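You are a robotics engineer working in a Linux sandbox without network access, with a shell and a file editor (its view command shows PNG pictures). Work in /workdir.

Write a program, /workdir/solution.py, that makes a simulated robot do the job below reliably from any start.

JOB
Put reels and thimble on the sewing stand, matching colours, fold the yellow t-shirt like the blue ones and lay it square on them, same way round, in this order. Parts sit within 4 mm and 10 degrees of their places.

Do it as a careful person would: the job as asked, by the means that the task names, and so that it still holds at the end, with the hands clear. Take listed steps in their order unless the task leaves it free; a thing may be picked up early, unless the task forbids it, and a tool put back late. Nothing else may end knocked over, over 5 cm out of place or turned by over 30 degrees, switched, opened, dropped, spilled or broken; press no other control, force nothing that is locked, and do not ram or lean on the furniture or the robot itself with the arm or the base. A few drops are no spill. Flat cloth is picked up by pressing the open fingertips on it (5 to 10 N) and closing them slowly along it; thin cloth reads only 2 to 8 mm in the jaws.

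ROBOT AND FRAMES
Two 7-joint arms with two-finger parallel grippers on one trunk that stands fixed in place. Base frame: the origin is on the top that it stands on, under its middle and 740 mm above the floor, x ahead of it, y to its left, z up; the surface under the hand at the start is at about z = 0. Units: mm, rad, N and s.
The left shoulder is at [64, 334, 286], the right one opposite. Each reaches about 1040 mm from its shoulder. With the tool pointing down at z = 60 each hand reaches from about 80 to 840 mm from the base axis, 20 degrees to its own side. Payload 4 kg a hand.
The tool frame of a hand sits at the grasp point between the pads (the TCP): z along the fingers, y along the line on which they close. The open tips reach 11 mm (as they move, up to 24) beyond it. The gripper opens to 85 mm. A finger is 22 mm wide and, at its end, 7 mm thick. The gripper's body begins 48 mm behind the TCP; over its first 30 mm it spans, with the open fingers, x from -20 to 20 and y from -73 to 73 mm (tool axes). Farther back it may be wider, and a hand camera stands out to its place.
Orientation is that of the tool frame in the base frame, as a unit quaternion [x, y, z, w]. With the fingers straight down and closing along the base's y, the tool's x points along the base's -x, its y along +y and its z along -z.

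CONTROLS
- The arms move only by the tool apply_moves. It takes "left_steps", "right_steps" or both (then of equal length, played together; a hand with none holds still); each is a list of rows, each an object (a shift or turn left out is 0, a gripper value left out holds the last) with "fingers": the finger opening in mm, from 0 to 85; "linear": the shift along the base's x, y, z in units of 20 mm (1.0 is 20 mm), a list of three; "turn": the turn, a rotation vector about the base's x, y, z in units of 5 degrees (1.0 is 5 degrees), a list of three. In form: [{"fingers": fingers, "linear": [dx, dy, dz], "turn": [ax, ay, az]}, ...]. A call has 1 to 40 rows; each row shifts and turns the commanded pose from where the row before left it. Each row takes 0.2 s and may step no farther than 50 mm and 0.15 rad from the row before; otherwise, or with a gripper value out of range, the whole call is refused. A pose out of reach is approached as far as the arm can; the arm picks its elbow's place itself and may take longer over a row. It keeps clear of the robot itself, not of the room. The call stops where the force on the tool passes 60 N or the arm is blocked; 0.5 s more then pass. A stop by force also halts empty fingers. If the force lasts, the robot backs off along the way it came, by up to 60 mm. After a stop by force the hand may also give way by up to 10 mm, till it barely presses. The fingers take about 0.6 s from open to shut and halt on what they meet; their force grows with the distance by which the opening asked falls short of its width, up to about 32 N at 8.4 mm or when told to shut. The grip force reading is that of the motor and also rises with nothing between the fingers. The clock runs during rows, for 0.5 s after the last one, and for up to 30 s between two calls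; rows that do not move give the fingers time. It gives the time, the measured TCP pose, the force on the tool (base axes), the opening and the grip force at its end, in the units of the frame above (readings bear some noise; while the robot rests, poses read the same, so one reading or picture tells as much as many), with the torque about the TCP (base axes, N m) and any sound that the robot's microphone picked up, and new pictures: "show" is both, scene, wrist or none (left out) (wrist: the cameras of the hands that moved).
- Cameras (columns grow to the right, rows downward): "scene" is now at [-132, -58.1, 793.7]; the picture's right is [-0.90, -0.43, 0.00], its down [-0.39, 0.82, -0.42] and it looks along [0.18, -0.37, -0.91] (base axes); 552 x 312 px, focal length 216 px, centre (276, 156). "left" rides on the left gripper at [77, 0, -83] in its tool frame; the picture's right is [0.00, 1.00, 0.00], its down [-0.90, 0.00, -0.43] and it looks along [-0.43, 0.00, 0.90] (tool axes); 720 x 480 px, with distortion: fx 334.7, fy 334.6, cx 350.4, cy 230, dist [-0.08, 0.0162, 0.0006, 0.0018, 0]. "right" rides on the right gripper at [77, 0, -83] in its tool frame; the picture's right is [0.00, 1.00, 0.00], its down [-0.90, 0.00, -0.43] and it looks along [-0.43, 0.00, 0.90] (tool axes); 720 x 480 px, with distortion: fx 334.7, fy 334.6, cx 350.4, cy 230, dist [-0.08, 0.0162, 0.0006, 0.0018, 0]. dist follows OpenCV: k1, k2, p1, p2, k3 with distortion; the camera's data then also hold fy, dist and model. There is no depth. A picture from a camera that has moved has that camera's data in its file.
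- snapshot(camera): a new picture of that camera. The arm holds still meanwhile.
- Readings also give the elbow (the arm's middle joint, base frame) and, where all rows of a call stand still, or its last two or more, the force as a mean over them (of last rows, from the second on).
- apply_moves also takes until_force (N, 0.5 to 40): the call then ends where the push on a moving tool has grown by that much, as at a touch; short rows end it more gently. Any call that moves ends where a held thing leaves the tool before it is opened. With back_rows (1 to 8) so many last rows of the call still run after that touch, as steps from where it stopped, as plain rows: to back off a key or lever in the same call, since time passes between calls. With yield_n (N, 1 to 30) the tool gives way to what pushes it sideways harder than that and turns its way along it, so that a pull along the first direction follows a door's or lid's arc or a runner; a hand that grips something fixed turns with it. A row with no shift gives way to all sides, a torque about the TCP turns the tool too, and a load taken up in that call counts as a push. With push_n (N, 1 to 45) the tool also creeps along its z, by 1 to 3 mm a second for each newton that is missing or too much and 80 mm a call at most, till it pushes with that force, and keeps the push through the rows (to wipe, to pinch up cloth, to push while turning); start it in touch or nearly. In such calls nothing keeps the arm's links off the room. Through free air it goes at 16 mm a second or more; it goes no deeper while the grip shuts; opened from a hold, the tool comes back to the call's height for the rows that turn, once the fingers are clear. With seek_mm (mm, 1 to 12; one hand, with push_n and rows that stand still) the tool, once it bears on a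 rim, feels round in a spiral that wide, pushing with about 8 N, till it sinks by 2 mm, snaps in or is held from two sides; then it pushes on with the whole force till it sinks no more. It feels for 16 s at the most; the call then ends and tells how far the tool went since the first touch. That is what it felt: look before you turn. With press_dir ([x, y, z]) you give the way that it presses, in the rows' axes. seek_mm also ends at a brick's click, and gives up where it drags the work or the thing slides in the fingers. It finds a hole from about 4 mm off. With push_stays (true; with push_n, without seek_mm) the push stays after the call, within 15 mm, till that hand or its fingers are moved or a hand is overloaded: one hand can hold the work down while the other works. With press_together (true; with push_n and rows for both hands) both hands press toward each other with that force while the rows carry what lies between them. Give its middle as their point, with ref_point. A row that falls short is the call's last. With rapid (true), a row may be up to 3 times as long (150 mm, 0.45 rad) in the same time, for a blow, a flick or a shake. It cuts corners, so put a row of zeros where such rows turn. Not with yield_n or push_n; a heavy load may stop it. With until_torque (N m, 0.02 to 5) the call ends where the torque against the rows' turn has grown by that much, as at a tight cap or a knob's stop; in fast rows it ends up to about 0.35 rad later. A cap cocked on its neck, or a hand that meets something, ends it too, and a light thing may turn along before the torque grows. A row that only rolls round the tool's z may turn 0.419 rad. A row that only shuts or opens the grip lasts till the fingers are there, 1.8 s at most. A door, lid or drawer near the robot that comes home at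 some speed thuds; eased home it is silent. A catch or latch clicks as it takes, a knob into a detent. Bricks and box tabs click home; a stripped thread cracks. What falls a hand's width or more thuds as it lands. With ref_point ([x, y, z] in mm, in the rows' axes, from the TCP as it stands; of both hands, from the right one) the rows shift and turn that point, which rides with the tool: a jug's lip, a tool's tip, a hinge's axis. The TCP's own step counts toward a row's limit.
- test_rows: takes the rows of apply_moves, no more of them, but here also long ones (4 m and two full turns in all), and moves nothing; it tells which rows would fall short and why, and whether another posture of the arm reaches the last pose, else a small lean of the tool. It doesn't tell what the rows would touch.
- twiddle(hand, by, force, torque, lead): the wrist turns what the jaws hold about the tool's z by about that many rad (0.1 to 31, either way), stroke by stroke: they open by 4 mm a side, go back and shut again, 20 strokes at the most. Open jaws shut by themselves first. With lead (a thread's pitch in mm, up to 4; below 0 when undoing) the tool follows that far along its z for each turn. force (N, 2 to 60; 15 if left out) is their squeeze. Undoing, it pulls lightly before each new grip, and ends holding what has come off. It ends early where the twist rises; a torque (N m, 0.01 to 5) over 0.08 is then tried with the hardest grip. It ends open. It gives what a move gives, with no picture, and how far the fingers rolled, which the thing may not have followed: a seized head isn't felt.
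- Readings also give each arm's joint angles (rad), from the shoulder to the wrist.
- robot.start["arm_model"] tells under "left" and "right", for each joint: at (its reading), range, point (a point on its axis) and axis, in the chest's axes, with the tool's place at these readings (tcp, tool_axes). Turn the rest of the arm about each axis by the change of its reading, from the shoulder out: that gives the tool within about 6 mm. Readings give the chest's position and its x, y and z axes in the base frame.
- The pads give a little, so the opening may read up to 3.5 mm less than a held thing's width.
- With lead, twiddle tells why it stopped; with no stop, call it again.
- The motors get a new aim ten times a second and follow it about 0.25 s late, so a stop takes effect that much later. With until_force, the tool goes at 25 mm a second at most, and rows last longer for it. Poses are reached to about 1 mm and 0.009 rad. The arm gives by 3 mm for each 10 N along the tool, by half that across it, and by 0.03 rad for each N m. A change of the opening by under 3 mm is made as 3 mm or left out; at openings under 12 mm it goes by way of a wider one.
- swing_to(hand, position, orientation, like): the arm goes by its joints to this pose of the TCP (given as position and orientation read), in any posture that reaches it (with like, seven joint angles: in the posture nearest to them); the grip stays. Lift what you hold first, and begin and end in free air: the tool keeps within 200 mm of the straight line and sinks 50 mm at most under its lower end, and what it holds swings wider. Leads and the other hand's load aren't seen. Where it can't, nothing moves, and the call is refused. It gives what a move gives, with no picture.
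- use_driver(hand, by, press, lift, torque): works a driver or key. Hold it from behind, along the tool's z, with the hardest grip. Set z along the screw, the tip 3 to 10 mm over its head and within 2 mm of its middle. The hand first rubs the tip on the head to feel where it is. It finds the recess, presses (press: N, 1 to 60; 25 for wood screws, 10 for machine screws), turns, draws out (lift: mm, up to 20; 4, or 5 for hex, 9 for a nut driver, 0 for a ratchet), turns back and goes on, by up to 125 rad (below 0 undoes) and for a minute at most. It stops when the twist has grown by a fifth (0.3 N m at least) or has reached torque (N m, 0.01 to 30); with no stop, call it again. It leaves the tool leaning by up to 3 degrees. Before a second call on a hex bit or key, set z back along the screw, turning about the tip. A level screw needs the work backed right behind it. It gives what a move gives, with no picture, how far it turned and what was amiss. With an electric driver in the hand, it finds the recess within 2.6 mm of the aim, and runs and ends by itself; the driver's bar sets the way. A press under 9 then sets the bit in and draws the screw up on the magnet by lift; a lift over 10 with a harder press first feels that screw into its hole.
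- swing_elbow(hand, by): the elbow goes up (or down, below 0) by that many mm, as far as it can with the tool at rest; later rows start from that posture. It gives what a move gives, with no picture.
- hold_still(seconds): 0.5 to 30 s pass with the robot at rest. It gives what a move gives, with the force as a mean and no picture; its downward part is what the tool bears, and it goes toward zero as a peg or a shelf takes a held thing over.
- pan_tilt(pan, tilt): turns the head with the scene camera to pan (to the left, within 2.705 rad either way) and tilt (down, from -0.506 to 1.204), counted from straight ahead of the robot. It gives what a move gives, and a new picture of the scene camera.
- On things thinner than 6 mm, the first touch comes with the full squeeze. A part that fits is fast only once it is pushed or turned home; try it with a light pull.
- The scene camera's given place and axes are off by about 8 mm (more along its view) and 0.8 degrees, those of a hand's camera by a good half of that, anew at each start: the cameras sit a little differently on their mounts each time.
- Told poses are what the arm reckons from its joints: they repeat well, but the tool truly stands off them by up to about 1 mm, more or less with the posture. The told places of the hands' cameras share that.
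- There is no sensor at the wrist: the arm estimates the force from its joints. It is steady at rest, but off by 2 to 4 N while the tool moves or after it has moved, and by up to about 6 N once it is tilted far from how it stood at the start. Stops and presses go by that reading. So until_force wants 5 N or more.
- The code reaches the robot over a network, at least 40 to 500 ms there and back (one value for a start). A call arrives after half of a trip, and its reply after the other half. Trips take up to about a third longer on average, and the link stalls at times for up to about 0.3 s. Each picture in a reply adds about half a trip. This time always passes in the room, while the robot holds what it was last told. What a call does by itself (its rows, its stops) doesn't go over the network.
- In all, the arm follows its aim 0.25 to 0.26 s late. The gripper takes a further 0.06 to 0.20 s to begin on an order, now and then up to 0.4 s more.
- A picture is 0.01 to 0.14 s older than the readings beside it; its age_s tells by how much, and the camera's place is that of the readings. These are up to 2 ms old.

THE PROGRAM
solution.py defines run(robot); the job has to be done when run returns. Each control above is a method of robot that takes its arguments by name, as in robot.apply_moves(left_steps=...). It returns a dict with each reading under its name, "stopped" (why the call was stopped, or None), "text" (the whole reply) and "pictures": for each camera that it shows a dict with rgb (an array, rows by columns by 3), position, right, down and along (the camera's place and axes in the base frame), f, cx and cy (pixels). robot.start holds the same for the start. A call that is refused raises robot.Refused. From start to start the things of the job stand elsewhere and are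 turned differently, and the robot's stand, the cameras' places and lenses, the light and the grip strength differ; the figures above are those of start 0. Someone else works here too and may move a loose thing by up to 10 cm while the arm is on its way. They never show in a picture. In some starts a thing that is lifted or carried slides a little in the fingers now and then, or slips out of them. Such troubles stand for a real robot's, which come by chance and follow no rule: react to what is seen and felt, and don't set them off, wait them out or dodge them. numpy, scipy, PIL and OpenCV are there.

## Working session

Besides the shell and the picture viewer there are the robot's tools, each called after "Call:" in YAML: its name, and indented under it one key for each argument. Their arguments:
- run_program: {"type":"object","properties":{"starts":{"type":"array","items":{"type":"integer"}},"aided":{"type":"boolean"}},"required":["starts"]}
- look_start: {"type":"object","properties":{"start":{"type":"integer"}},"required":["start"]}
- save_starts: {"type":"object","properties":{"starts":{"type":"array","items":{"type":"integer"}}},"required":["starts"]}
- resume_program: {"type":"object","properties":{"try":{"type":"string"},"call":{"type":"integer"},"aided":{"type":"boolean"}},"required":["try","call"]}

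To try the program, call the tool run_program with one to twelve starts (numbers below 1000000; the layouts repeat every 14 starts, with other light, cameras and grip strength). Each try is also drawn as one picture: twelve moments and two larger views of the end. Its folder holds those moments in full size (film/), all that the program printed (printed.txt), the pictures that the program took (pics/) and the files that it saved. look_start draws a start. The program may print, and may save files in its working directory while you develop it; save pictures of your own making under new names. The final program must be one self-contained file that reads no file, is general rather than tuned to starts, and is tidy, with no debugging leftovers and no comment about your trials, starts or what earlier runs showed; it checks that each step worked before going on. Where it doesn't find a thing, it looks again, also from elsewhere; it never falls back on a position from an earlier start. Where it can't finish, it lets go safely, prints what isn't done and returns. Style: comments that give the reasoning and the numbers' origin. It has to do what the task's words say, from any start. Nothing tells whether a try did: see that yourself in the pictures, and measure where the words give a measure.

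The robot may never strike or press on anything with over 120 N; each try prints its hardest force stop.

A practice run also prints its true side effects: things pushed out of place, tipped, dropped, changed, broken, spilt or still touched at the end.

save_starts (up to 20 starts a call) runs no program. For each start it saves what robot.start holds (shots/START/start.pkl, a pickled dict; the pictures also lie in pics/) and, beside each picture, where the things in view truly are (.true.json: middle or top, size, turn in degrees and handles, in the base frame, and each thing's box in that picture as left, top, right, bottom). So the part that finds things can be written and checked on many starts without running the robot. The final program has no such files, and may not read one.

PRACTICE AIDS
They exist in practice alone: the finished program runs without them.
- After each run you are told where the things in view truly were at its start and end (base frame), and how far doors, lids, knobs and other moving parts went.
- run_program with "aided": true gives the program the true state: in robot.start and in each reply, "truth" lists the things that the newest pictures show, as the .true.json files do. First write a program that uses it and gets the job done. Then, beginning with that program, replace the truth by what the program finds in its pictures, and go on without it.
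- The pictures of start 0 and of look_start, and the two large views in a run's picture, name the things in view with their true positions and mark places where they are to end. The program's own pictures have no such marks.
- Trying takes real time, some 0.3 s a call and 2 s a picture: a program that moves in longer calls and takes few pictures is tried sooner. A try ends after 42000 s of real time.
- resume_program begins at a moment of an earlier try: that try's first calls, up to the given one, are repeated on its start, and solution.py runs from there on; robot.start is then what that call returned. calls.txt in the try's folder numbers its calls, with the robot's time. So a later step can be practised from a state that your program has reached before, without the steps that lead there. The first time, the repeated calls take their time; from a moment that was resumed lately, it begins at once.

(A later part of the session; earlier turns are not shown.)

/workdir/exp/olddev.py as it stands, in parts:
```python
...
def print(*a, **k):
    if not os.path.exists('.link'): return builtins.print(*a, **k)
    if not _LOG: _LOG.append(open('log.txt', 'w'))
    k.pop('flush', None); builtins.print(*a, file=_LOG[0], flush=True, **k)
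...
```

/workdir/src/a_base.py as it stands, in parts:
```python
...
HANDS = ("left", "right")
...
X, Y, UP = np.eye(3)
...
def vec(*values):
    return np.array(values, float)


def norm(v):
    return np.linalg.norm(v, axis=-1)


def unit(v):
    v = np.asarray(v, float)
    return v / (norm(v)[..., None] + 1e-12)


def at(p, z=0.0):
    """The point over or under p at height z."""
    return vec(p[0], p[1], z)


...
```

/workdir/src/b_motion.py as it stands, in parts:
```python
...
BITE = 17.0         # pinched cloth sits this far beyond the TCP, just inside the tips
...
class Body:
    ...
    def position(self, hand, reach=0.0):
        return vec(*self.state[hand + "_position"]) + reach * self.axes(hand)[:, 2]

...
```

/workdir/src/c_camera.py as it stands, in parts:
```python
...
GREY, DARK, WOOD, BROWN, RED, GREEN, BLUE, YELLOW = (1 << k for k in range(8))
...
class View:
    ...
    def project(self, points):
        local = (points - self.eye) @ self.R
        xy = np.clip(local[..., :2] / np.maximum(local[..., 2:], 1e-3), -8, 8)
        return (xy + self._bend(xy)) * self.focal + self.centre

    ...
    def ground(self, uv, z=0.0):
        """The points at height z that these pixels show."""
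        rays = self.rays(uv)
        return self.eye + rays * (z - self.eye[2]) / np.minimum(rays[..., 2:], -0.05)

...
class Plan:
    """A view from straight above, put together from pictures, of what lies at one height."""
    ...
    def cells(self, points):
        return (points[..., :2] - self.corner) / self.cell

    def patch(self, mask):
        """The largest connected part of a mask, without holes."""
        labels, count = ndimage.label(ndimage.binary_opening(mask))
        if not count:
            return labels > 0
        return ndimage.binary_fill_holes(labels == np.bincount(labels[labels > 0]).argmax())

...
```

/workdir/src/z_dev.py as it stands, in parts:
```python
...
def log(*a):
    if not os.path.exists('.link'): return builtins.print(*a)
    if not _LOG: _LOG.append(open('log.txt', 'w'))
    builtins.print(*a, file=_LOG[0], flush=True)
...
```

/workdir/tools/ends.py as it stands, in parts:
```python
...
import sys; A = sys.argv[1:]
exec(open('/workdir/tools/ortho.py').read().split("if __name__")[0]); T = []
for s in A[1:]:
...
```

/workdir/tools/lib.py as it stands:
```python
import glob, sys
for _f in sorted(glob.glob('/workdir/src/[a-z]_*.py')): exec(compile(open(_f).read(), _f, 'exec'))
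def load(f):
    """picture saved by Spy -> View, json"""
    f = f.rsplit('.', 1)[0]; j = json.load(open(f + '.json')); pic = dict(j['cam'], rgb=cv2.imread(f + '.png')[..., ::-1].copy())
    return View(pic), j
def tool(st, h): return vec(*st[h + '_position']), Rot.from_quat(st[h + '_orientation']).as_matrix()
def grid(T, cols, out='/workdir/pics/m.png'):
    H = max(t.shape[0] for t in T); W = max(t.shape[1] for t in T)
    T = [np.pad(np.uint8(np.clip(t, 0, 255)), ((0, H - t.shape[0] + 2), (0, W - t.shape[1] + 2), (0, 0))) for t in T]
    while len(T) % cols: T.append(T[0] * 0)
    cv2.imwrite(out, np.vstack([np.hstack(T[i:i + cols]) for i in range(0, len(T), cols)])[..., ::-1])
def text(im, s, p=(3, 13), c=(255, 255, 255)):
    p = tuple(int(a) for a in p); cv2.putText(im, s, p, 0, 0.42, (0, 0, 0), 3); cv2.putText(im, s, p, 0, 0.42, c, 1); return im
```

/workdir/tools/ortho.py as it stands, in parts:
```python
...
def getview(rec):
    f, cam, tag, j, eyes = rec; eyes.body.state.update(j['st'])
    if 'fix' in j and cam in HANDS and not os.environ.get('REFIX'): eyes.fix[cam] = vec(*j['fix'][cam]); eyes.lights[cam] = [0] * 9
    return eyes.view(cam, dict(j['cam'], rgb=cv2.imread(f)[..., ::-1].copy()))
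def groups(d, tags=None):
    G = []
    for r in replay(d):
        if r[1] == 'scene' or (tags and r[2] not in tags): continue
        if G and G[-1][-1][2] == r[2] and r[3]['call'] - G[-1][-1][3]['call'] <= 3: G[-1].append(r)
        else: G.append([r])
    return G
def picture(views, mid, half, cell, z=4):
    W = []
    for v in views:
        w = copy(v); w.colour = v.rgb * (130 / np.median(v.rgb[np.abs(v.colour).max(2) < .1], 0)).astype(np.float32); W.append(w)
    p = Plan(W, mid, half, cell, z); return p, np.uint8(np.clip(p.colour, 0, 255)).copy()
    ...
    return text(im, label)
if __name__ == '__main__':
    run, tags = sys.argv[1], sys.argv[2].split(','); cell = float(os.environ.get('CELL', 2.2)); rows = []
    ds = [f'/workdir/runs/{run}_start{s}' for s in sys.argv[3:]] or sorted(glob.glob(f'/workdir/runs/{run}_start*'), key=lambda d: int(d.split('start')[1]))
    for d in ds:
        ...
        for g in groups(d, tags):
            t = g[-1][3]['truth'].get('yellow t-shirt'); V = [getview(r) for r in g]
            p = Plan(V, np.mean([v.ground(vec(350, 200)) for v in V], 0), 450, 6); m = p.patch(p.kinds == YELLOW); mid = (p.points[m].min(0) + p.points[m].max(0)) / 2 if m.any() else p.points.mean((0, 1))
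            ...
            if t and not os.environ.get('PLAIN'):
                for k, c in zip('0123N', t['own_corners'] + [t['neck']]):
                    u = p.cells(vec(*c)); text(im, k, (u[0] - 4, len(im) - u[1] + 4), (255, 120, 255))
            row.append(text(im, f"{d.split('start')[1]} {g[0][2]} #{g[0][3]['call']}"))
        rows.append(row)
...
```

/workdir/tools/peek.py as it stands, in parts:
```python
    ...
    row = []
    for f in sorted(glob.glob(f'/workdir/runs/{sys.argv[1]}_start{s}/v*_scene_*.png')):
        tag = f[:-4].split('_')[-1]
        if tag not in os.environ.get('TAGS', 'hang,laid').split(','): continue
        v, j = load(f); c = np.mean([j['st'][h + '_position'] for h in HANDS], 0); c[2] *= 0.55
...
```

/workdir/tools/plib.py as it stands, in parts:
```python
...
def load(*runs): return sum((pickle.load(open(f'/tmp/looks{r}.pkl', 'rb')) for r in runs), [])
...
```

View /workdir/pics/m.png

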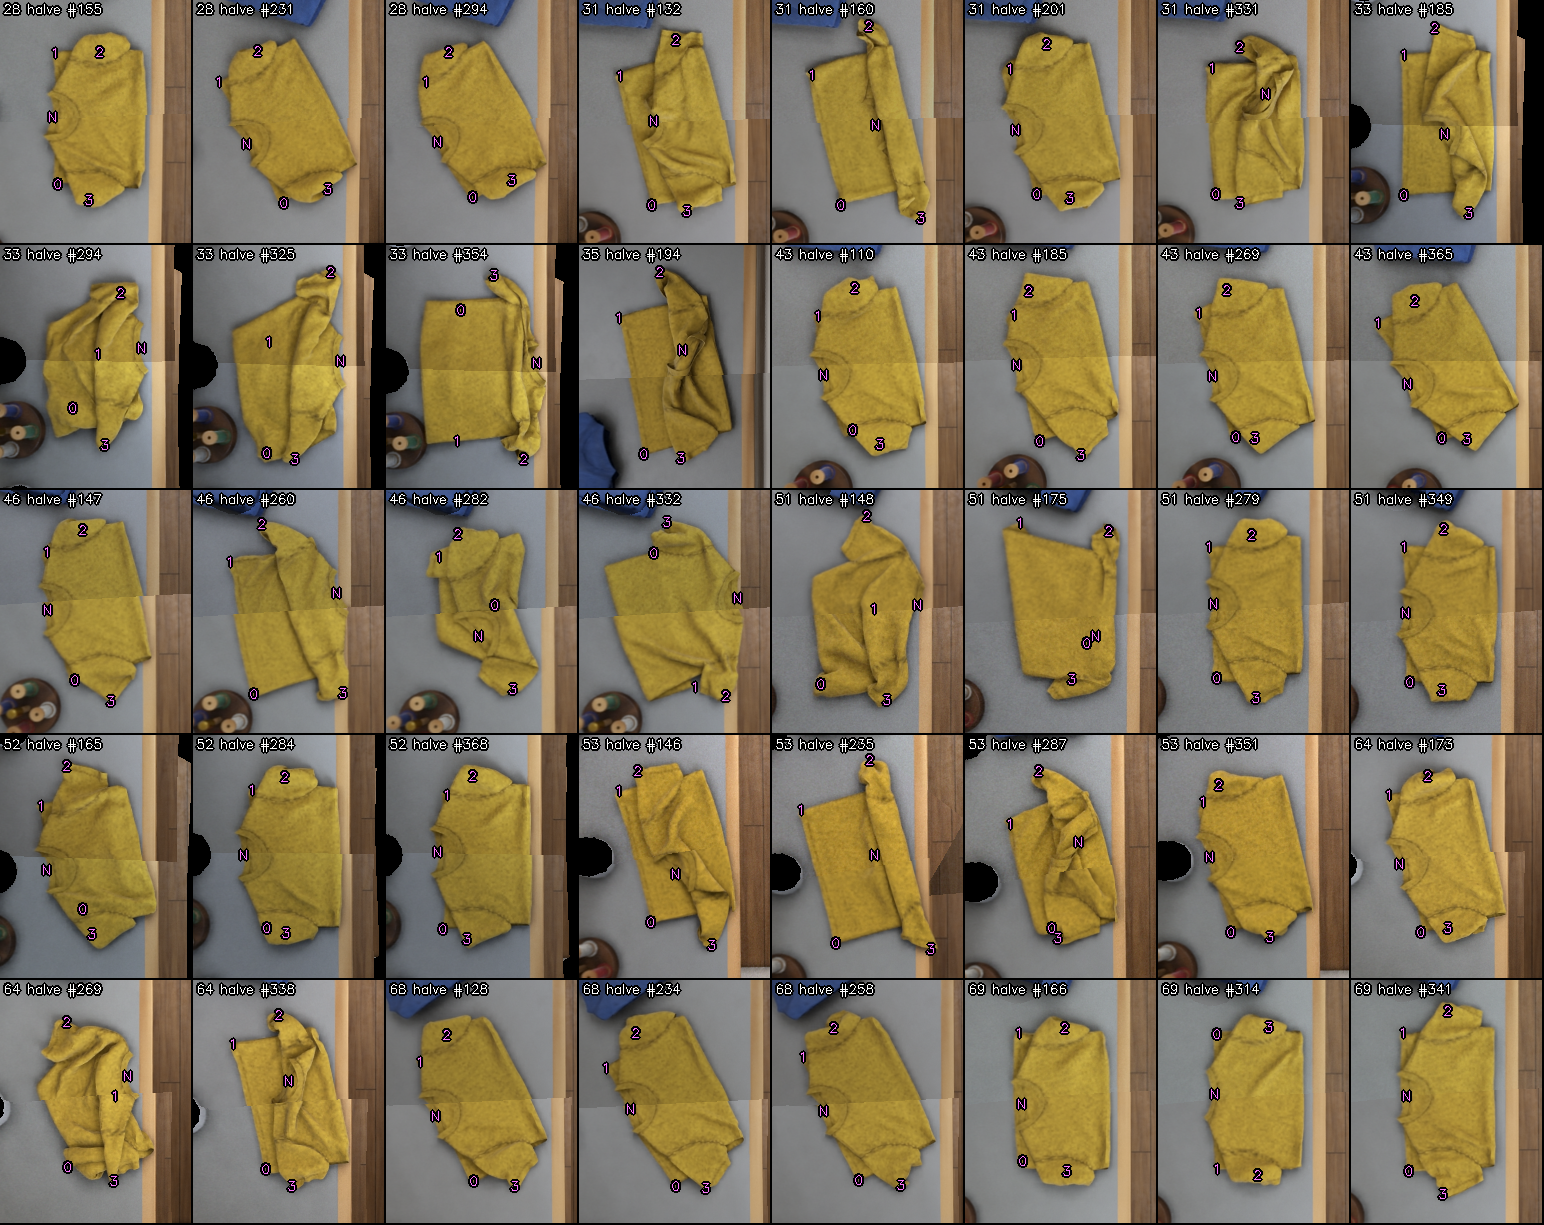

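```bash
cd /workdir && for s in 28 31 33 35 43 46 51 52 53 64 68 69; do awk -v s=$s '/STAGE halve/{h=1} h&&/pinch/&&/ 12 t/{w=$0; gsub(/.*l:/,"l:",w); gsub(/ F\[[^]]*\] q\[[^]]*\]/,"",w); p=p" "w} h&&/pic.*_halve/{c=$1} h&&/HALVED/{print s,c,$2,$3,$4,$5,$6,p; h=0; p=""}' runs/025_start$s/log.txt; done | cut -c1-200
```

```text
28 #155 0.75 210.0 4.0 0.042 6.0  l:[240,-141,34] w3.5 r:[210,-411,37] w3.1  
28 #231 0.68 213.0 4.0 0.044 1.5  l:[256,-179,34] w4.3 r:[258,-460,35] w3.1  
28 #294 0.69 214.0 6.0 0.041 12.0  l:[303,-156,35] w4.7 r:[275,-427,35] w3.1  
31 #132 0.39 206.0 3.0 0.032 7.5  l:[171,-212,35] w4.3 r:[323,-454,35] w3.5  
31 #160 0.23 201.0 5.0 0.002 -24.0  l:[186,-234,34] w6.7 r:[320,-488,36] w6.4  
31 #201 0.74 210.0 4.0 0.042 7.5  l:[228,-211,34] w5.2 r:[355,-462,34] w3.5  
31 #331 0.71 211.0 5.0 -0.001 -24.0  l:[230,-222,34] w2.9 r:[337,-468,34] w3.5  
33 #185 0.67 203.0 6.0 0.007 -6.0  l:[201,336,35] w3.2 r:[181,52,35] w4.4  ['hardest press of base, trunk or arm so far: 120 N', 'stops so far: 2, the hardest at 64 N']
33 #294 0.74 213.0 14.0    l:[160,-14,36] w2.0 r:[218,-276,36] w1.6  ['hardest press of base, trunk or arm so far: 120 N', 'stops so far: 2, the hardest at 64 N']
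33 #325 0.25 239.0 17.0    l:[167,119,35] w2.8 r:[258,-141,34] w2.4  ['hardest press of base, trunk or arm so far: 120 N', 'stops so far: 2, the hardest at 64 N']
33 #354 0.37 262.0 9.0    l:[138,-44,36] w3.6 r:[186,-326,37] w3.2  ['hardest press of base, trunk or arm so far: 120 N', 'stops so far: 2, the hardest at 64 N']
35 #194 0.73 204.0 3.0 0.003 -24.0  l:[314,378,35] w3.7 r:[204,123,34] w3.7  
43 #110 0.74 215.0 4.0 0.043 1.5  l:[232,-161,34] w3.2 r:[244,-439,37] w4.4  
43 #185 0.71 210.0 3.0 0.043 4.5  l:[202,-183,34] w3.2 r:[234,-455,36] w3.6  
43 #269 0.87 209.0 2.0 0.045 1.5  l:[211,-174,34] w4.8 r:[207,-450,36] w2.8  
43 #365 0.79 213.0 4.0 0.048 0.0  l:[210,-178,34] w4.4 r:[217,-455,36] w3.6  
46 #147 0.7 209.0 7.0 0.037 -1.5  l:[267,-244,34] w3.6 r:[394,-486,34] w2.8  
46 #260 0.44 239.0 14.0    l:[190,-242,35] w2.8 r:[178,-515,35] w5.6  
46 #282 0.34 184.0 20.0    l:[212,-214,33] w5.2 r:[177,-499,36] w1.6  
46 #332 0.62 293.0 35.0    l:[221,-248,34] w4.8 r:[331,-500,34] w5.6   l:[473,-470,37] w3.6   #346 pinch 12 t1013 +3.4 r32 r:[322,-438,34] w2.4  
51 #148 0.47 212.0 11.0    l:[218,-221,34] w2.9 r:[272,-494,35] w4.8  
51 #175 0.37 234.0 4.0    l:[209,-190,34] w3.5 r:[280,-457,35] w2.6  
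51 #279 0.86 203.0 3.0 0.04 3.0  l:[240,-233,34] w4.5 r:[323,-491,35] w3.8  
51 #349 0.85 207.0 4.0 0.039 -3.0  l:[238,-210,33] w3.5 r:[300,-471,35] w3.2  
52 #165 0.63 217.0 5.0 0.05 6.0  l:[206,-15,36] w2.1 r:[245,-282,37] w1.7  
52 #284 0.8 218.0 4.0 0.046 13.5  l:[220,-9,34] w4.4 r:[293,-283,37] w3.6  
52 #368 0.78 211.0 2.0 0.05 15.0  l:[232,-21,34] w3.1 r:[306,-289,36] w4.4  
53 #146 0.54 205.0 5.0 -0.003 -21.0  l:[215,-154,34] w3.6 r:[206,-438,37] w3.6  
53 #238 0.24 213.0 2.0 -0.001 -19.5  l:[151,-171,35] w3.9 r:[151,-465,36] w4.5  
53 #287 0.53 205.0 11.0    l:[212,-186,34] w3.6 r:[261,-452,36] w2.4  
53 #351 0.82 209.0 1.0 0.041 21.0  l:[250,-149,35] w3.6 r:[226,-426,37] w4.8  
64 #173 0.67 206.0 4.0 0.045 16.5  l:[221,-171,34] w4.0 r:[233,-449,36] w4.0  
64 #269 0.62 190.0 17.0    l:[163,-183,34] w1.7 r:[202,-452,36] w3.1  
64 #338 0.66 197.0 4.0 0.005 1.5  l:[199,-154,34] w3.6 r:[187,-432,37] w4.8  
68 #128 0.69 217.0 4.0 0.045 9.0  l:[242,-180,35] w4.4 r:[377,-418,34] w4.4  
68 #234 0.63 219.0 6.0    l:[229,-145,34] w2.7 r:[353,-387,34] w2.7  
68 #258 0.67 216.0 4.0 0.045 13.5  l:[280,-126,34] w4.4 r:[397,-380,34] w4.1  
69 #166 0.77 216.0 6.0 0.039 -1.5  l:[263,-201,34] w2.1 r:[327,-468,34] w3.2  
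69 #314 0.86 209.0 3.0 0.002 3.0  l:[273,-217,34] w3.9 r:[349,-479,34] w2.8  
69 #341 0.82 209.0 2.0 0.048 6.0  l:[261,-220,35] w3.9 r:[326,-485,36] w4.4  
```

```bash
cd /workdir && cat > tools/before.py <<'E'
"""before.py run stage [starts]: the look just before each such stage"""
import sys; A = sys.argv[1:]
exec(open('/workdir/tools/ortho.py').read().split("if __name__")[0]); import re
def tile(g, label, half=(270, 280), cell=2.4):
    t = g[-1][3]['truth'].get('yellow t-shirt'); V = [getview(r) for r in g]
    p = Plan(V, np.mean([v.ground(vec(350, 200)) for v in V[:2]], 0), 450, 6); m = p.patch(p.kinds == YELLOW); mid = (p.points[m].min(0) + p.points[m].max(0)) / 2 if m.any() else p.points.mean((0, 1))
    p, im = picture(V, mid, vec(*half), cell, 4); im = im[::-1].copy()
    if t:
        for k, c in zip('0123N', t['own_corners'] + [t['neck']]):
            u = p.cells(vec(*c)); text(im, k, (u[0] - 4, len(im) - u[1] + 4), (255, 120, 255))
    return text(im, label)
def stages(d):
    """(stage, call number at which it begins)"""
    out, n = [], 0
    for l in open(d + '/log.txt'):
        if l[0] == '#': n = int(l[1:].split()[0])
        if 'STAGE' in l: out.append((l.split()[1], n))
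    return out
LOOKS = ('heap', 'grab', 'spread', 'flatten', 'halve', 'finish', 'after', 'push')
def dirs(run, starts): return [f'/workdir/runs/{run}_start{s}' for s in starts] or sorted(glob.glob(f'/workdir/runs/{run}_start*'), key=lambda d: int(d.split('start')[1]))
if __name__ == '__main__':
    T = []
    for d in dirs(A[0], A[2:]):
        G = groups(d, LOOKS)
        for name, n in stages(d):
            if name == A[1]:
                g = [g for g in G if g[0][3]['call'] <= n][-1]; T.append(tile(g, f"{d.split('start')[1]} {g[0][2]} #{g[0][3]['call']}"))
    grid(T, int(os.environ.get('COLS', 7)))
E
python3 tools/before.py 025 halve && for s in 28 31 33 35 43 46 51 52 53 64 68 69; do grep -B3 "STAGE halve" runs/025_start$s/log.txt | grep -E "COLLAR|HEM" | paste - - | sed -E "s/^/$s /; s/\s+/ /g" | sed -E 's/;.*HEM/; HEM/'; done
```

```text
28 COLLAR [ 116.4 -416.8 91.3] 0.66 -0.001; HEM [ 443.2 -293.6 84. ] 0.77 103984.0
28 COLLAR [ 86.1 -342.7 93.8] 0.69 -0.002; HEM [ 474.3 -319. 89.5] 0.9 133240.0
28 COLLAR [ 101. -242.5 78.4] 0.69 0.015; HEM [ 506.3 -313.5 83.9] 0.85 136340.0
31 COLLAR [ 276.1 -532.5 117.3] 0.53 0.000; HEM [ 434.9 -222.6 121.6] 0.76 102464.0
31 COLLAR [ 163.8 -316.1 118.2] 0.57 0.003; HEM [ 448.6 -262.2 117. ] 0.77 101620.0
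31 COLLAR [ 295.5 -521.1 120.2] 0.59 0.002; HEM [ 487. -240.4 116.1] 0.74 107736.0
31 COLLAR [ 528.8 -371.1 298.7] 0.59 0.003; HEM [ 488.7 -273.5 110.7] 0.69 104744.0
31 COLLAR [ 184.7 -345.9 99.8] 0.50 0.000; HEM [ 483. -271.2 115.7] 0.69 103716.0
33 COLLAR [103.2 47.6 94.3] 0.70 -0.002; HEM [405.5 163.1 83.9] 0.85 105468.0
33 COLLAR [ 101.8 -201.1 108.8] 0.72 -0.006; HEM [ 403. -110.5 101.4] 0.84 106548.0
33 COLLAR [453.4 -46.2 289.2] 0.59 -0.009; HEM [421.9 51.6 107.4] 0.77 103212.0
33 COLLAR [ 101.7 -160.1 89.1] 0.57 -0.004; HEM [ 376.9 -155.2 97.4] 0.79 95092.0
35 COLLAR [113.1 134.5 68. ] 0.49 0.000; HEM [454.6 155.7 65.1] 0.76 105020.0
35 COLLAR [234.6 34. 74.6] 0.67 -0.009; HEM [573.2 27.7 98.2] 0.85 114824.0
43 COLLAR [ 94.6 -344.1 103.4] 0.59 -0.004; HEM [ 459.6 -292.2 91.3] 0.84 127772.0
43 COLLAR [ 109.7 -262.1 79. ] 0.65 -0.001; HEM [ 437.5 -297.7 95.7] 0.85 106980.0
43 COLLAR [ 118.5 -453.8 90.1] 0.61 0.005; HEM [ 424.5 -300.8 91.4] 0.82 103716.0
43 COLLAR [ 111.3 -367. 104.7] 0.64 -0.003; HEM [ 426.8 -301. 92.6] 0.87 105972.0
46 COLLAR [ 201.3 -376.6 106.3] 0.62 0.001; HEM [ 526.9 -269.3 116.6] 0.78 115040.0
46 COLLAR [ 106. -307.3 92.2] 0.60 0.003; HEM [ 398.8 -393. 85.9] 0.8 103376.0
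46 COLLAR [ 336.3 -525.5 175.7] 0.65 0.004; HEM [ 410.4 -380. 83.4] 0.84 107468.0
46 COLLAR [ 253.9 -488.7 113.9] 0.57 -0.011; HEM [ 478.6 -281.7 114.3] 0.77 101760.0
46 COLLAR [ 114.1 -258. 66.8] 0.56 -0.003; HEM [ 434.2 -365.5 81. ] 0.78 111972.0
51 COLLAR [ 217.2 -526.7 108.9] 0.64 -0.008; HEM [ 460.7 -315.5 100.8] 0.79 102832.0
51 COLLAR [ 186.2 -297. 100.1] 0.53 0.000; HEM [ 459.4 -268.4 104. ] 0.78 96024.0
51 COLLAR [ 148. -220.5 102.9] 0.61 0.023; HEM [ 492.8 -304.9 106.3] 0.68 105308.0
51 COLLAR [ 216.9 -519. 110.3] 0.63 0.010; HEM [ 483.2 -285.9 104. ] 0.78 107648.0
52 COLLAR [113.2 -15.8 92.5] 0.57 -0.002; HEM [ 439.8 -122.3 98. ] 0.84 105796.0
52 COLLAR [ 216.6 -323.6 111.3] 0.63 0.004; HEM [463.9 -84.9 105.3] 0.8 108616.0
52 COLLAR [342.8 21.3 10.3] 0.57 -0.004; HEM [ 478.3 -102.1 104.1] 0.72 109248.0
53 COLLAR [ 122.8 -460.5 91.6] 0.61 0.007; HEM [ 428.8 -299.5 87.7] 0.87 108976.0
53 COLLAR [ 98.9 -281.2 81.7] 0.60 -0.004; HEM [ 371.6 -316.3 88.8] 0.84 99760.0
53 COLLAR [ 131.2 -288.6 89.1] 0.65 -0.003; HEM [ 450. -283.9 99.7] 0.82 106884.0
53 COLLAR [ 129. -224. 72.3] 0.72 0.002; HEM [ 454.8 -310.5 83.4] 0.85 112044.0
64 COLLAR [ 118.5 -471.9 104.8] 0.62 0.002; HEM [ 445.8 -299.6 92. ] 0.91 121400.0
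64 COLLAR [ 89.2 -227.4 90.9] 0.76 0.005; HEM [ 398.1 -293.7 96.7] 0.76 100156.0
64 COLLAR [ 98.5 -226.6 72.9] 0.56 0.000; HEM [ 408.5 -295.6 88.5] 0.86 103628.0
68 COLLAR [ 189.2 -302.8 104.1] 0.58 -0.003; HEM [ 501.5 -204. 117. ] 0.75 108716.0
68 COLLAR [ 166.9 -257.6 99. ] 0.54 0.000; HEM [ 497. -180.7 113.7] 0.6 112136.0
68 COLLAR [ 156.1 -318.4 113.3] 1.38 0.035; HEM [ 540.7 -168.1 113.7] 0.76 141880.0
69 COLLAR [ 142. -198.8 95.7] 0.65 -0.004; HEM [ 506. -282.6 103.5] 0.83 120008.0
69 COLLAR [ 163.2 -203. 99.4] 0.56 -0.006; HEM [ 519.7 -290.4 105.9] 0.82 113972.0
69 COLLAR [ 177.5 -425. 115.6] 0.59 -0.004; HEM [ 508.5 -302.9 103.3] 0.8 116416.0
```

View /workdir/pics/m.png

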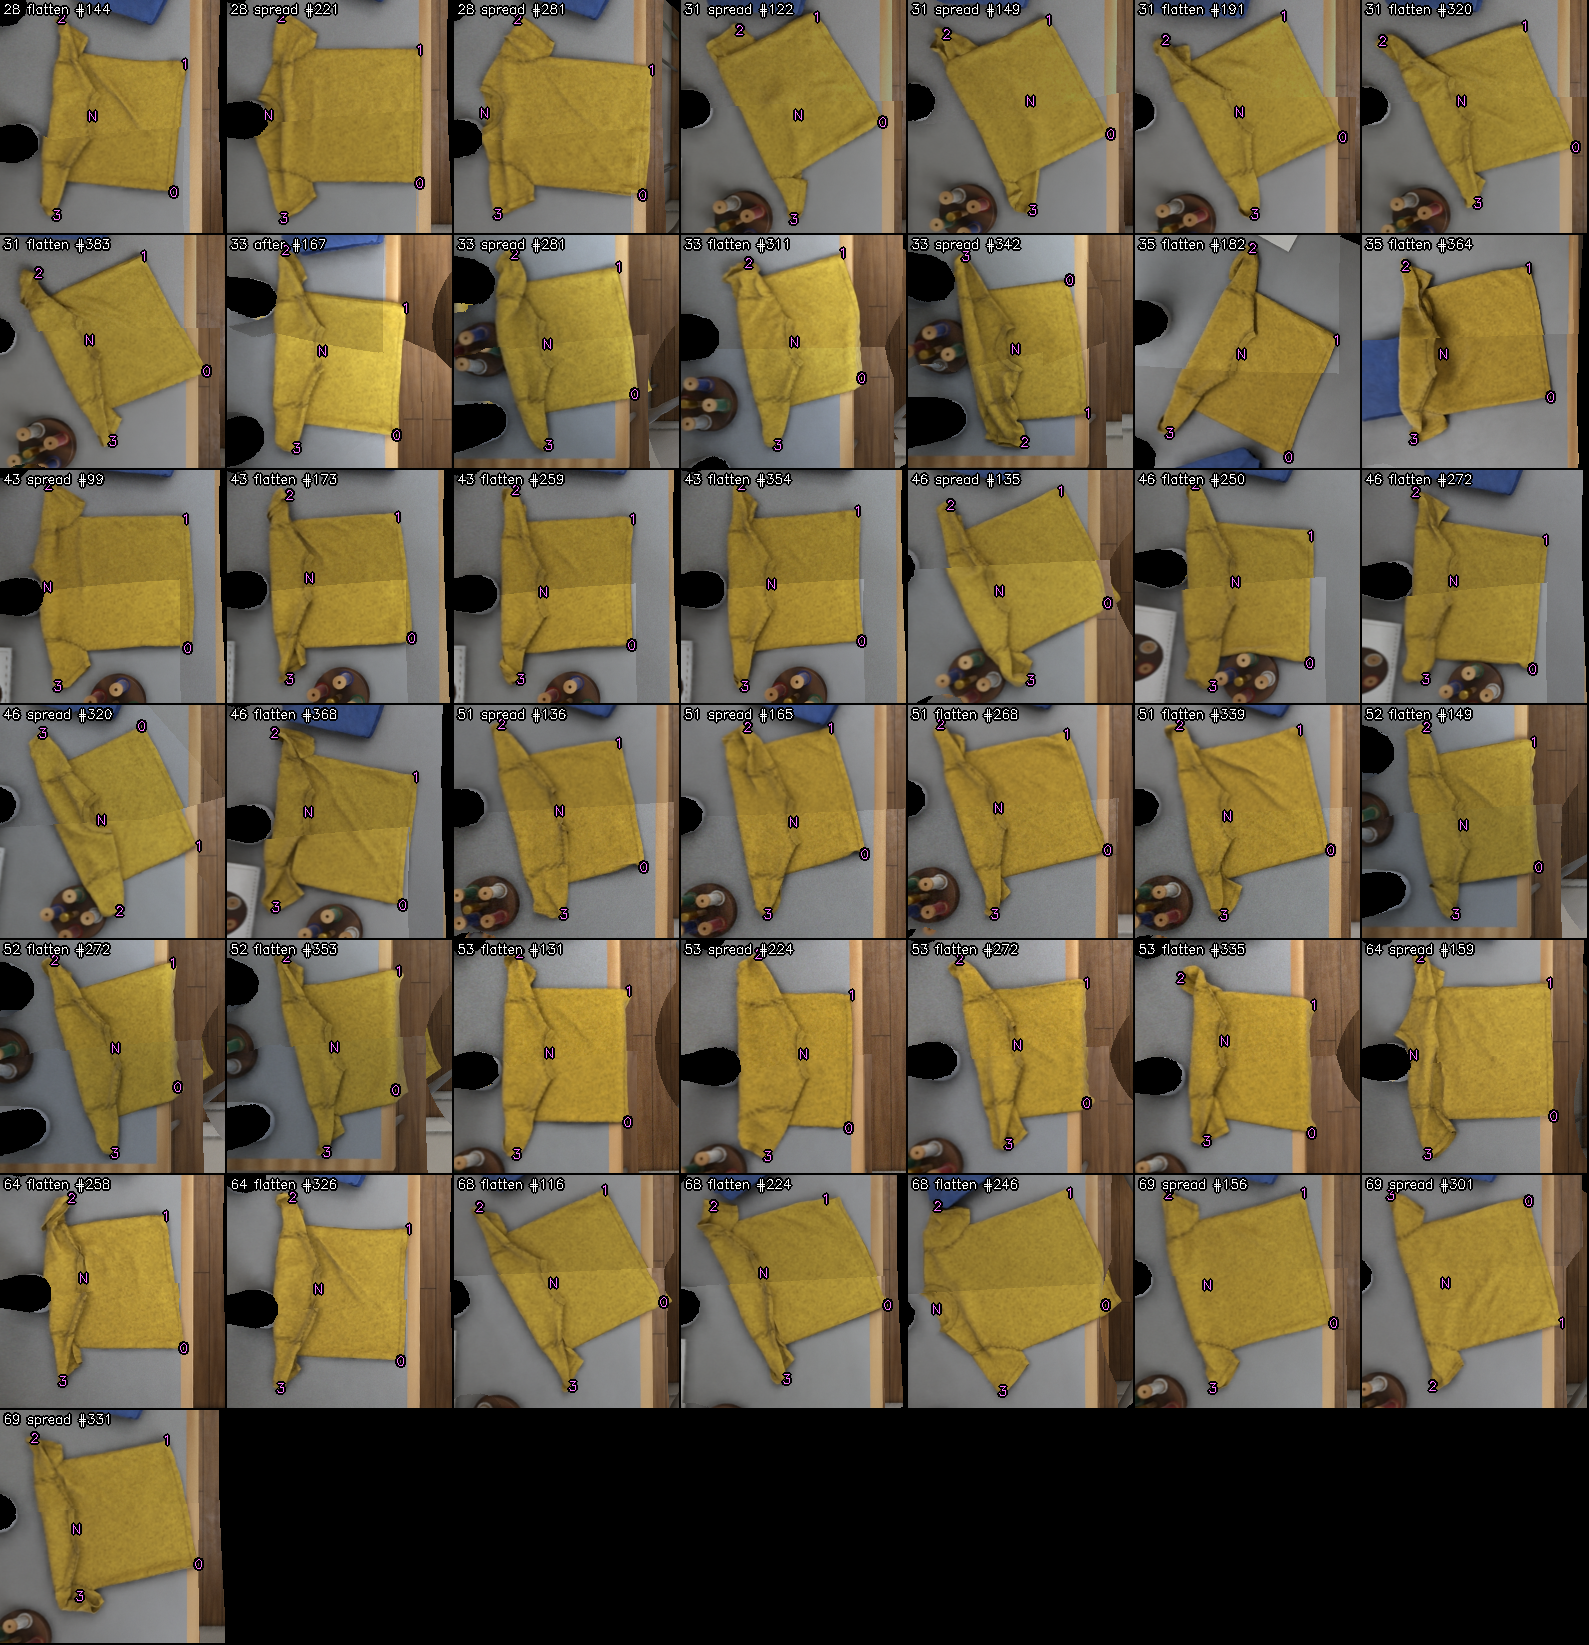

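```bash
cd /workdir && for s in 28 31 43 46 51 52 64 68 69; do awk -v s=$s '/HALVED/{L=$3} /STAGE finish/{h=1;p=""} h&&((/pinch/&&/ 12 t/)||/ lay /){w=$0; gsub(/.* r[0-9]+ l:/,"l:",w); gsub(/ q\[[^]]*\]/,"",w); if(/ lay /){gsub(/[lr]:\[[^]]*\]/,"",w); gsub(/F\[[^]]*\]/,"",w)}; p=p" |"w} h&&/pic.*_end/{c=$1} h&&/EDGES/{print s,c,L,p; h=0}' runs/025_start$s/log.txt; done | sed -E 's/  +/ /g' | cut -c1-260
cat > /tmp/pk.py <<'E'
import sys; A = sys.argv[1:]
exec(open('/workdir/tools/before.py').read().split("if __name__ ==")[0])
T = []
for d in dirs(A[0], A[2:]):
    S = stages(d) + [('', 1e9)]
    for (name, n), (_, m) in zip(S, S[1:]):
        if name != A[1]: continue
        for f in sorted(glob.glob(d + '/v*_scene_*.png')):
            tag = f[:-4].split('_')[-1]
            if tag not in os.environ.get('TAGS', 'hang,laid').split(',') or not n < json.load(open(f[:-4] + '.json'))['call'] <= m: continue
            v, j = load(f); c = np.mean([j['st'][h + '_position'] for h in HANDS], 0); c[2] *= 0.6
            uv = np.int32(v.project(c)); r = int(216 * 220 / norm(c - v.eye)); im = np.pad(v.rgb, ((400, 400), (400, 400), (0, 0)))[uv[1] + 400 - r:uv[1] + 400 + r, uv[0] + 400 - r:uv[0] + 400 + r]
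            T.append(text(np.uint8(np.clip(cv2.resize(im, (220, 220), interpolation=cv2.INTER_CUBIC) * 1.3, 0, 255)), f'{d.split("start")[1]} {tag} #{j["call"]}'))
            if tag == 'hang':
                P = [tool(j['st'], h) for h in HANDS]; P = [p + BITE * R[:, 2] for p, R in P]; t = j['truth']['yellow t-shirt']; N = vec(*t['neck'])
                if norm(P[0] - N) > norm(P[1] - N): P = P[::-1]
                u = unit(at(P[0] - P[1])); M = np.array([u, np.cross(UP, u), UP])
                print(d.split("start")[1], j['call'], round(norm(P[0] - P[1])), *[f'{k}{np.int_(M @ (vec(*p) - P[0])).tolist()}'.replace(' ', '') for k, p in zip('0123N', t['own_corners'] + [t['neck']])])
grid(T, int(os.environ.get('COLS', 7)))
E
TAGS=hang python3 /tmp/pk.py 025 finish
```

```text
28 #174 210.0 |l:[278,-255,34] w3.5 F[0.2,-0.8,0.5] r:[437,-258,34] w3.1 F[1.7,0.5,0.0] | w3.5 w2.7 | w3.5 w2.7 | w29.6 w30.0 | w29.6 w30.0 | w29.6 w30.0 
28 #252 213.0 |l:[307,-358,56] w35.9 F[0.8,0.2,1.3] r:[446,-289,57] w35.5 F[0.5,1.5,0.3] |l:[307,-358,36] w7.0 F[-0.4,1.4,3.1] r:[446,-290,36] w3.5 F[0.7,1.0,0.4] | w4.3 w3.1 | w4.3 w3.1 | w30.4 w30.4 | w30.4 w30.4 | w30.4 w30.4 
28 #312 214.0 |l:[305,-352,35] w5.9 F[-0.1,1.0,1.0] r:[444,-280,36] w4.3 F[2.6,1.0,-0.6] | w5.5 w3.9 | w4.7 w3.9 | w30.0 w30.0 | w30.0 w30.0 | w30.0 w30.0 
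31 #222 210.0 |l:[296,-258,34] w3.2 F[-0.8,0.9,-1.4] r:[448,-222,34] w5.2 F[0.2,-0.4,-0.3] | w3.2 w4.9 | w3.2 w4.9 | w3.2 w4.9 | w3.2 w4.9 | w29.9 w29.6 | w29.9 w29.6 | w29.9 w29.6 
43 #127 215.0 |l:[303,-233,33] w3.2 F[-0.3,0.1,-0.6] r:[454,-198,34] w4.4 F[-0.2,0.8,-1.4] | w2.8 w4.4 | w2.8 w4.0 | w30.0 w30.0 | w30.0 w30.0 | w30.0 w30.0 
43 #202 210.0 |l:[297,-225,35] w4.4 F[-0.2,1.0,-1.0] r:[450,-192,35] w2.4 F[-1.1,-0.1,-1.7] | w4.0 w2.4 | w4.0 w2.4 | w30.0 w30.4 | w30.0 w30.4 | w30.0 w30.4 
43 #286 209.0 |l:[296,-241,34] w3.2 F[-0.2,1.8,-0.2] r:[451,-204,35] w4.8 F[-0.2,-0.5,-1.5] | w3.2 w4.4 | w3.2 w4.4 | w30.0 w30.4 | w30.0 w30.4 | w30.0 w30.4 
43 #384 213.0 |l:[267,-232,35] w7.6 F[0.5,1.3,-1.2] r:[405,-162,35] w4.4 F[-0.1,0.4,-2.6] | w4.8 w4.0 | w4.8 w4.0 | w4.8 w4.0 | w29.6 w30.0 | w29.6 w30.0 | w29.6 w30.0 
46 #169 209.0 |l:[316,-274,34] w3.2 F[-1.3,0.0,-0.9] r:[471,-244,34] w5.2 F[-0.2,1.1,-1.5] | w3.2 w4.8 | w3.2 w4.8 | w3.2 w4.8 | w30.0 w30.0 | w30.0 w30.0 | w30.0 w29.6 
51 #297 203.0 |l:[326,-268,34] w3.5 F[-0.2,0.5,-2.4] r:[481,-265,34] w2.9 F[-2.5,-1.0,-1.1] | w3.5 w2.6 | w3.2 w2.6 | w30.4 w30.4 | w30.4 w30.4 | w30.4 w30.4 
51 #367 207.0 |l:[329,-273,34] w6.1 F[-0.3,0.7,1.3] r:[487,-276,34] w3.8 F[-1.0,-0.4,-1.1] | w5.8 w3.8 | w5.8 w3.8 | w30.4 w30.1 | w30.4 w30.1 | w30.4 w30.1 
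52 #186 217.0 |l:[372,-20,36] w2.7 F[-0.8,1.1,0.9] r:[222,-61,36] w5.7 F[1.0,-1.3,-1.7] | w2.7 w5.2 | w2.7 w4.8 | w2.3 w4.4 | w2.3 w4.0 | w2.3 w4.0 | w30.4 w30.0 
52 #305 218.0 |l:[357,88,36] w3.1 F[-0.2,-0.1,-0.3] r:[201,83,36] w6.3 F[0.2,-3.1,-2.5] | w2.7 w5.2 | w2.7 w4.8 | w2.7 w4.0 | w2.7 w3.6 | w2.7 w3.6 | w29.6 w30.4 
52 #392 211.0 |l:[198,-66,36] w5.7 F[-0.1,-0.2,-1.1] r:[359,-63,36] w3.1 F[1.7,2.2,-0.7] | w5.2 w3.1 | w4.8 w3.1 | w4.0 w3.1 | w4.0 w3.1 | w3.6 w3.1 | w3.6 w3.1 | w3.6 w3.1 | w30.4 w30.0 
64 #194 206.0 |l:[380,-194,37] w3.6 F[-2.4,1.4,-2.5] r:[224,-234,36] w3.1 F[0.5,1.2,-0.4] | w3.6 w2.7 | w3.1 w2.7 | w3.6 w2.7 | w30.4 w29.6 | w30.4 w29.6 | w30.4 w29.6 
68 #146 217.0 |l:[320,-345,34] w6.1 F[-0.5,-0.5,-1.0] r:[458,-278,36] w3.1 F[-1.4,-1.4,0.3] | w5.4 w3.1 | w5.4 w3.1 | w4.1 w2.7 | w29.9 w29.9 | w29.9 w29.9 
68 #275 216.0 |l:[315,-339,35] w4.4 F[0.5,-0.9,-1.2] r:[454,-273,35] w3.7 F[-0.8,-2.9,0.0] | w4.4 w3.1 | w4.1 w3.1 | w4.1 w3.1 | w29.9 w29.9 | w29.9 w29.9 
69 #183 216.0 |l:[326,-279,34] w6.0 F[0.8,0.8,-0.2] r:[478,-274,34] w4.8 F[0.4,0.2,-2.7] | w4.4 w4.4 | w4.4 w4.4 | w30.4 w30.4 | w30.4 w30.4 | w30.4 w30.4 
69 #359 209.0 |l:[313,-268,34] w3.9 F[0.4,1.1,0.1] r:[472,-266,35] w3.7 F[-1.2,-1.0,-2.5] | w3.9 w3.7 | w3.9 w3.7 | w29.9 w30.4 | w29.9 w30.4 | w29.9 w30.4 
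28 164 154 0[-28,-59,-220] 1[23,-13,-72] 2[-71,-45,-125] 3[-31,20,-321] N[38,13,-64]
28 243 151 0[24,13,-91] 1[26,12,-228] 2[-35,-43,-306] 3[-58,38,-157] N[31,-20,-68]
28 303 151 0[30,5,-90] 1[9,13,-218] 2[-53,-12,-306] 3[-51,48,-156] N[39,-3,-66]
31 212 153 0[-120,-49,-305] 1[-91,-38,-169] 2[-53,-33,-129] 3[-37,-25,-304] N[34,16,-64]
43 118 151 0[-105,-10,-299] 1[-85,-24,-177] 2[-54,-31,-146] 3[-33,13,-316] N[36,4,-60]
43 193 152 0[-109,-27,-331] 1[-156,-65,-225] 2[-57,-16,-147] 3[-38,9,-317] N[38,-6,-65]
43 277 153 0[-74,-15,-292] 1[-85,-37,-178] 2[-59,-31,-136] 3[-47,-7,-314] N[33,2,-67]
43 375 151 0[39,3,-233] 1[43,-17,-63] 2[-55,-40,-139] 3[-31,43,-318] N[43,13,-64]
46 159 155 0[-82,-13,-297] 1[-91,-45,-171] 2[-45,-48,-136] 3[-53,20,-317] N[36,-12,-71]
51 289 149 0[-134,-15,-335] 1[-195,-14,-233] 2[-60,-24,-153] 3[-52,25,-313] N[33,-11,-69]
51 359 154 0[24,-16,-239] 1[40,-19,-67] 2[-62,-37,-145] 3[-58,6,-316] N[33,8,-69]
52 177 144 0[33,-5,-69] 1[47,22,-208] 2[-18,-50,-294] 3[-17,25,-142] N[63,-16,-46]
52 293 143 0[60,0,-227] 1[48,-29,-17] 2[-15,-62,-106] 3[22,17,-309] N[61,24,-44]
52 380 151 0[10,58,-72] 1[14,48,-193] 2[-39,-48,-284] 3[-55,53,-125] N[-2,0,-72]
53 361 155 0[-139,-21,-320] 1[-109,-17,-178] 2[-56,-20,-137] 3[-64,19,-331] N[28,-3,-89]
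64 183 151 0[-142,-25,-329] 1[-228,-3,-215] 2[-51,-46,-125] 3[-27,1,-319] N[42,-12,-70]
68 138 148 0[16,25,-105] 1[-14,67,-203] 2[-47,-21,-315] 3[-37,36,-152] N[42,-17,-67]
68 267 149 0[13,22,-96] 1[1,59,-202] 2[-52,-37,-305] 3[-38,33,-151] N[41,-11,-66]
69 175 147 0[58,-14,-217] 1[44,-17,-66] 2[-45,-43,-141] 3[-35,9,-309] N[41,9,-59]
69 351 153 0[-12,-62,-235] 1[19,-18,-61] 2[-67,-34,-138] 3[-40,-10,-312] N[33,7,-66]
```

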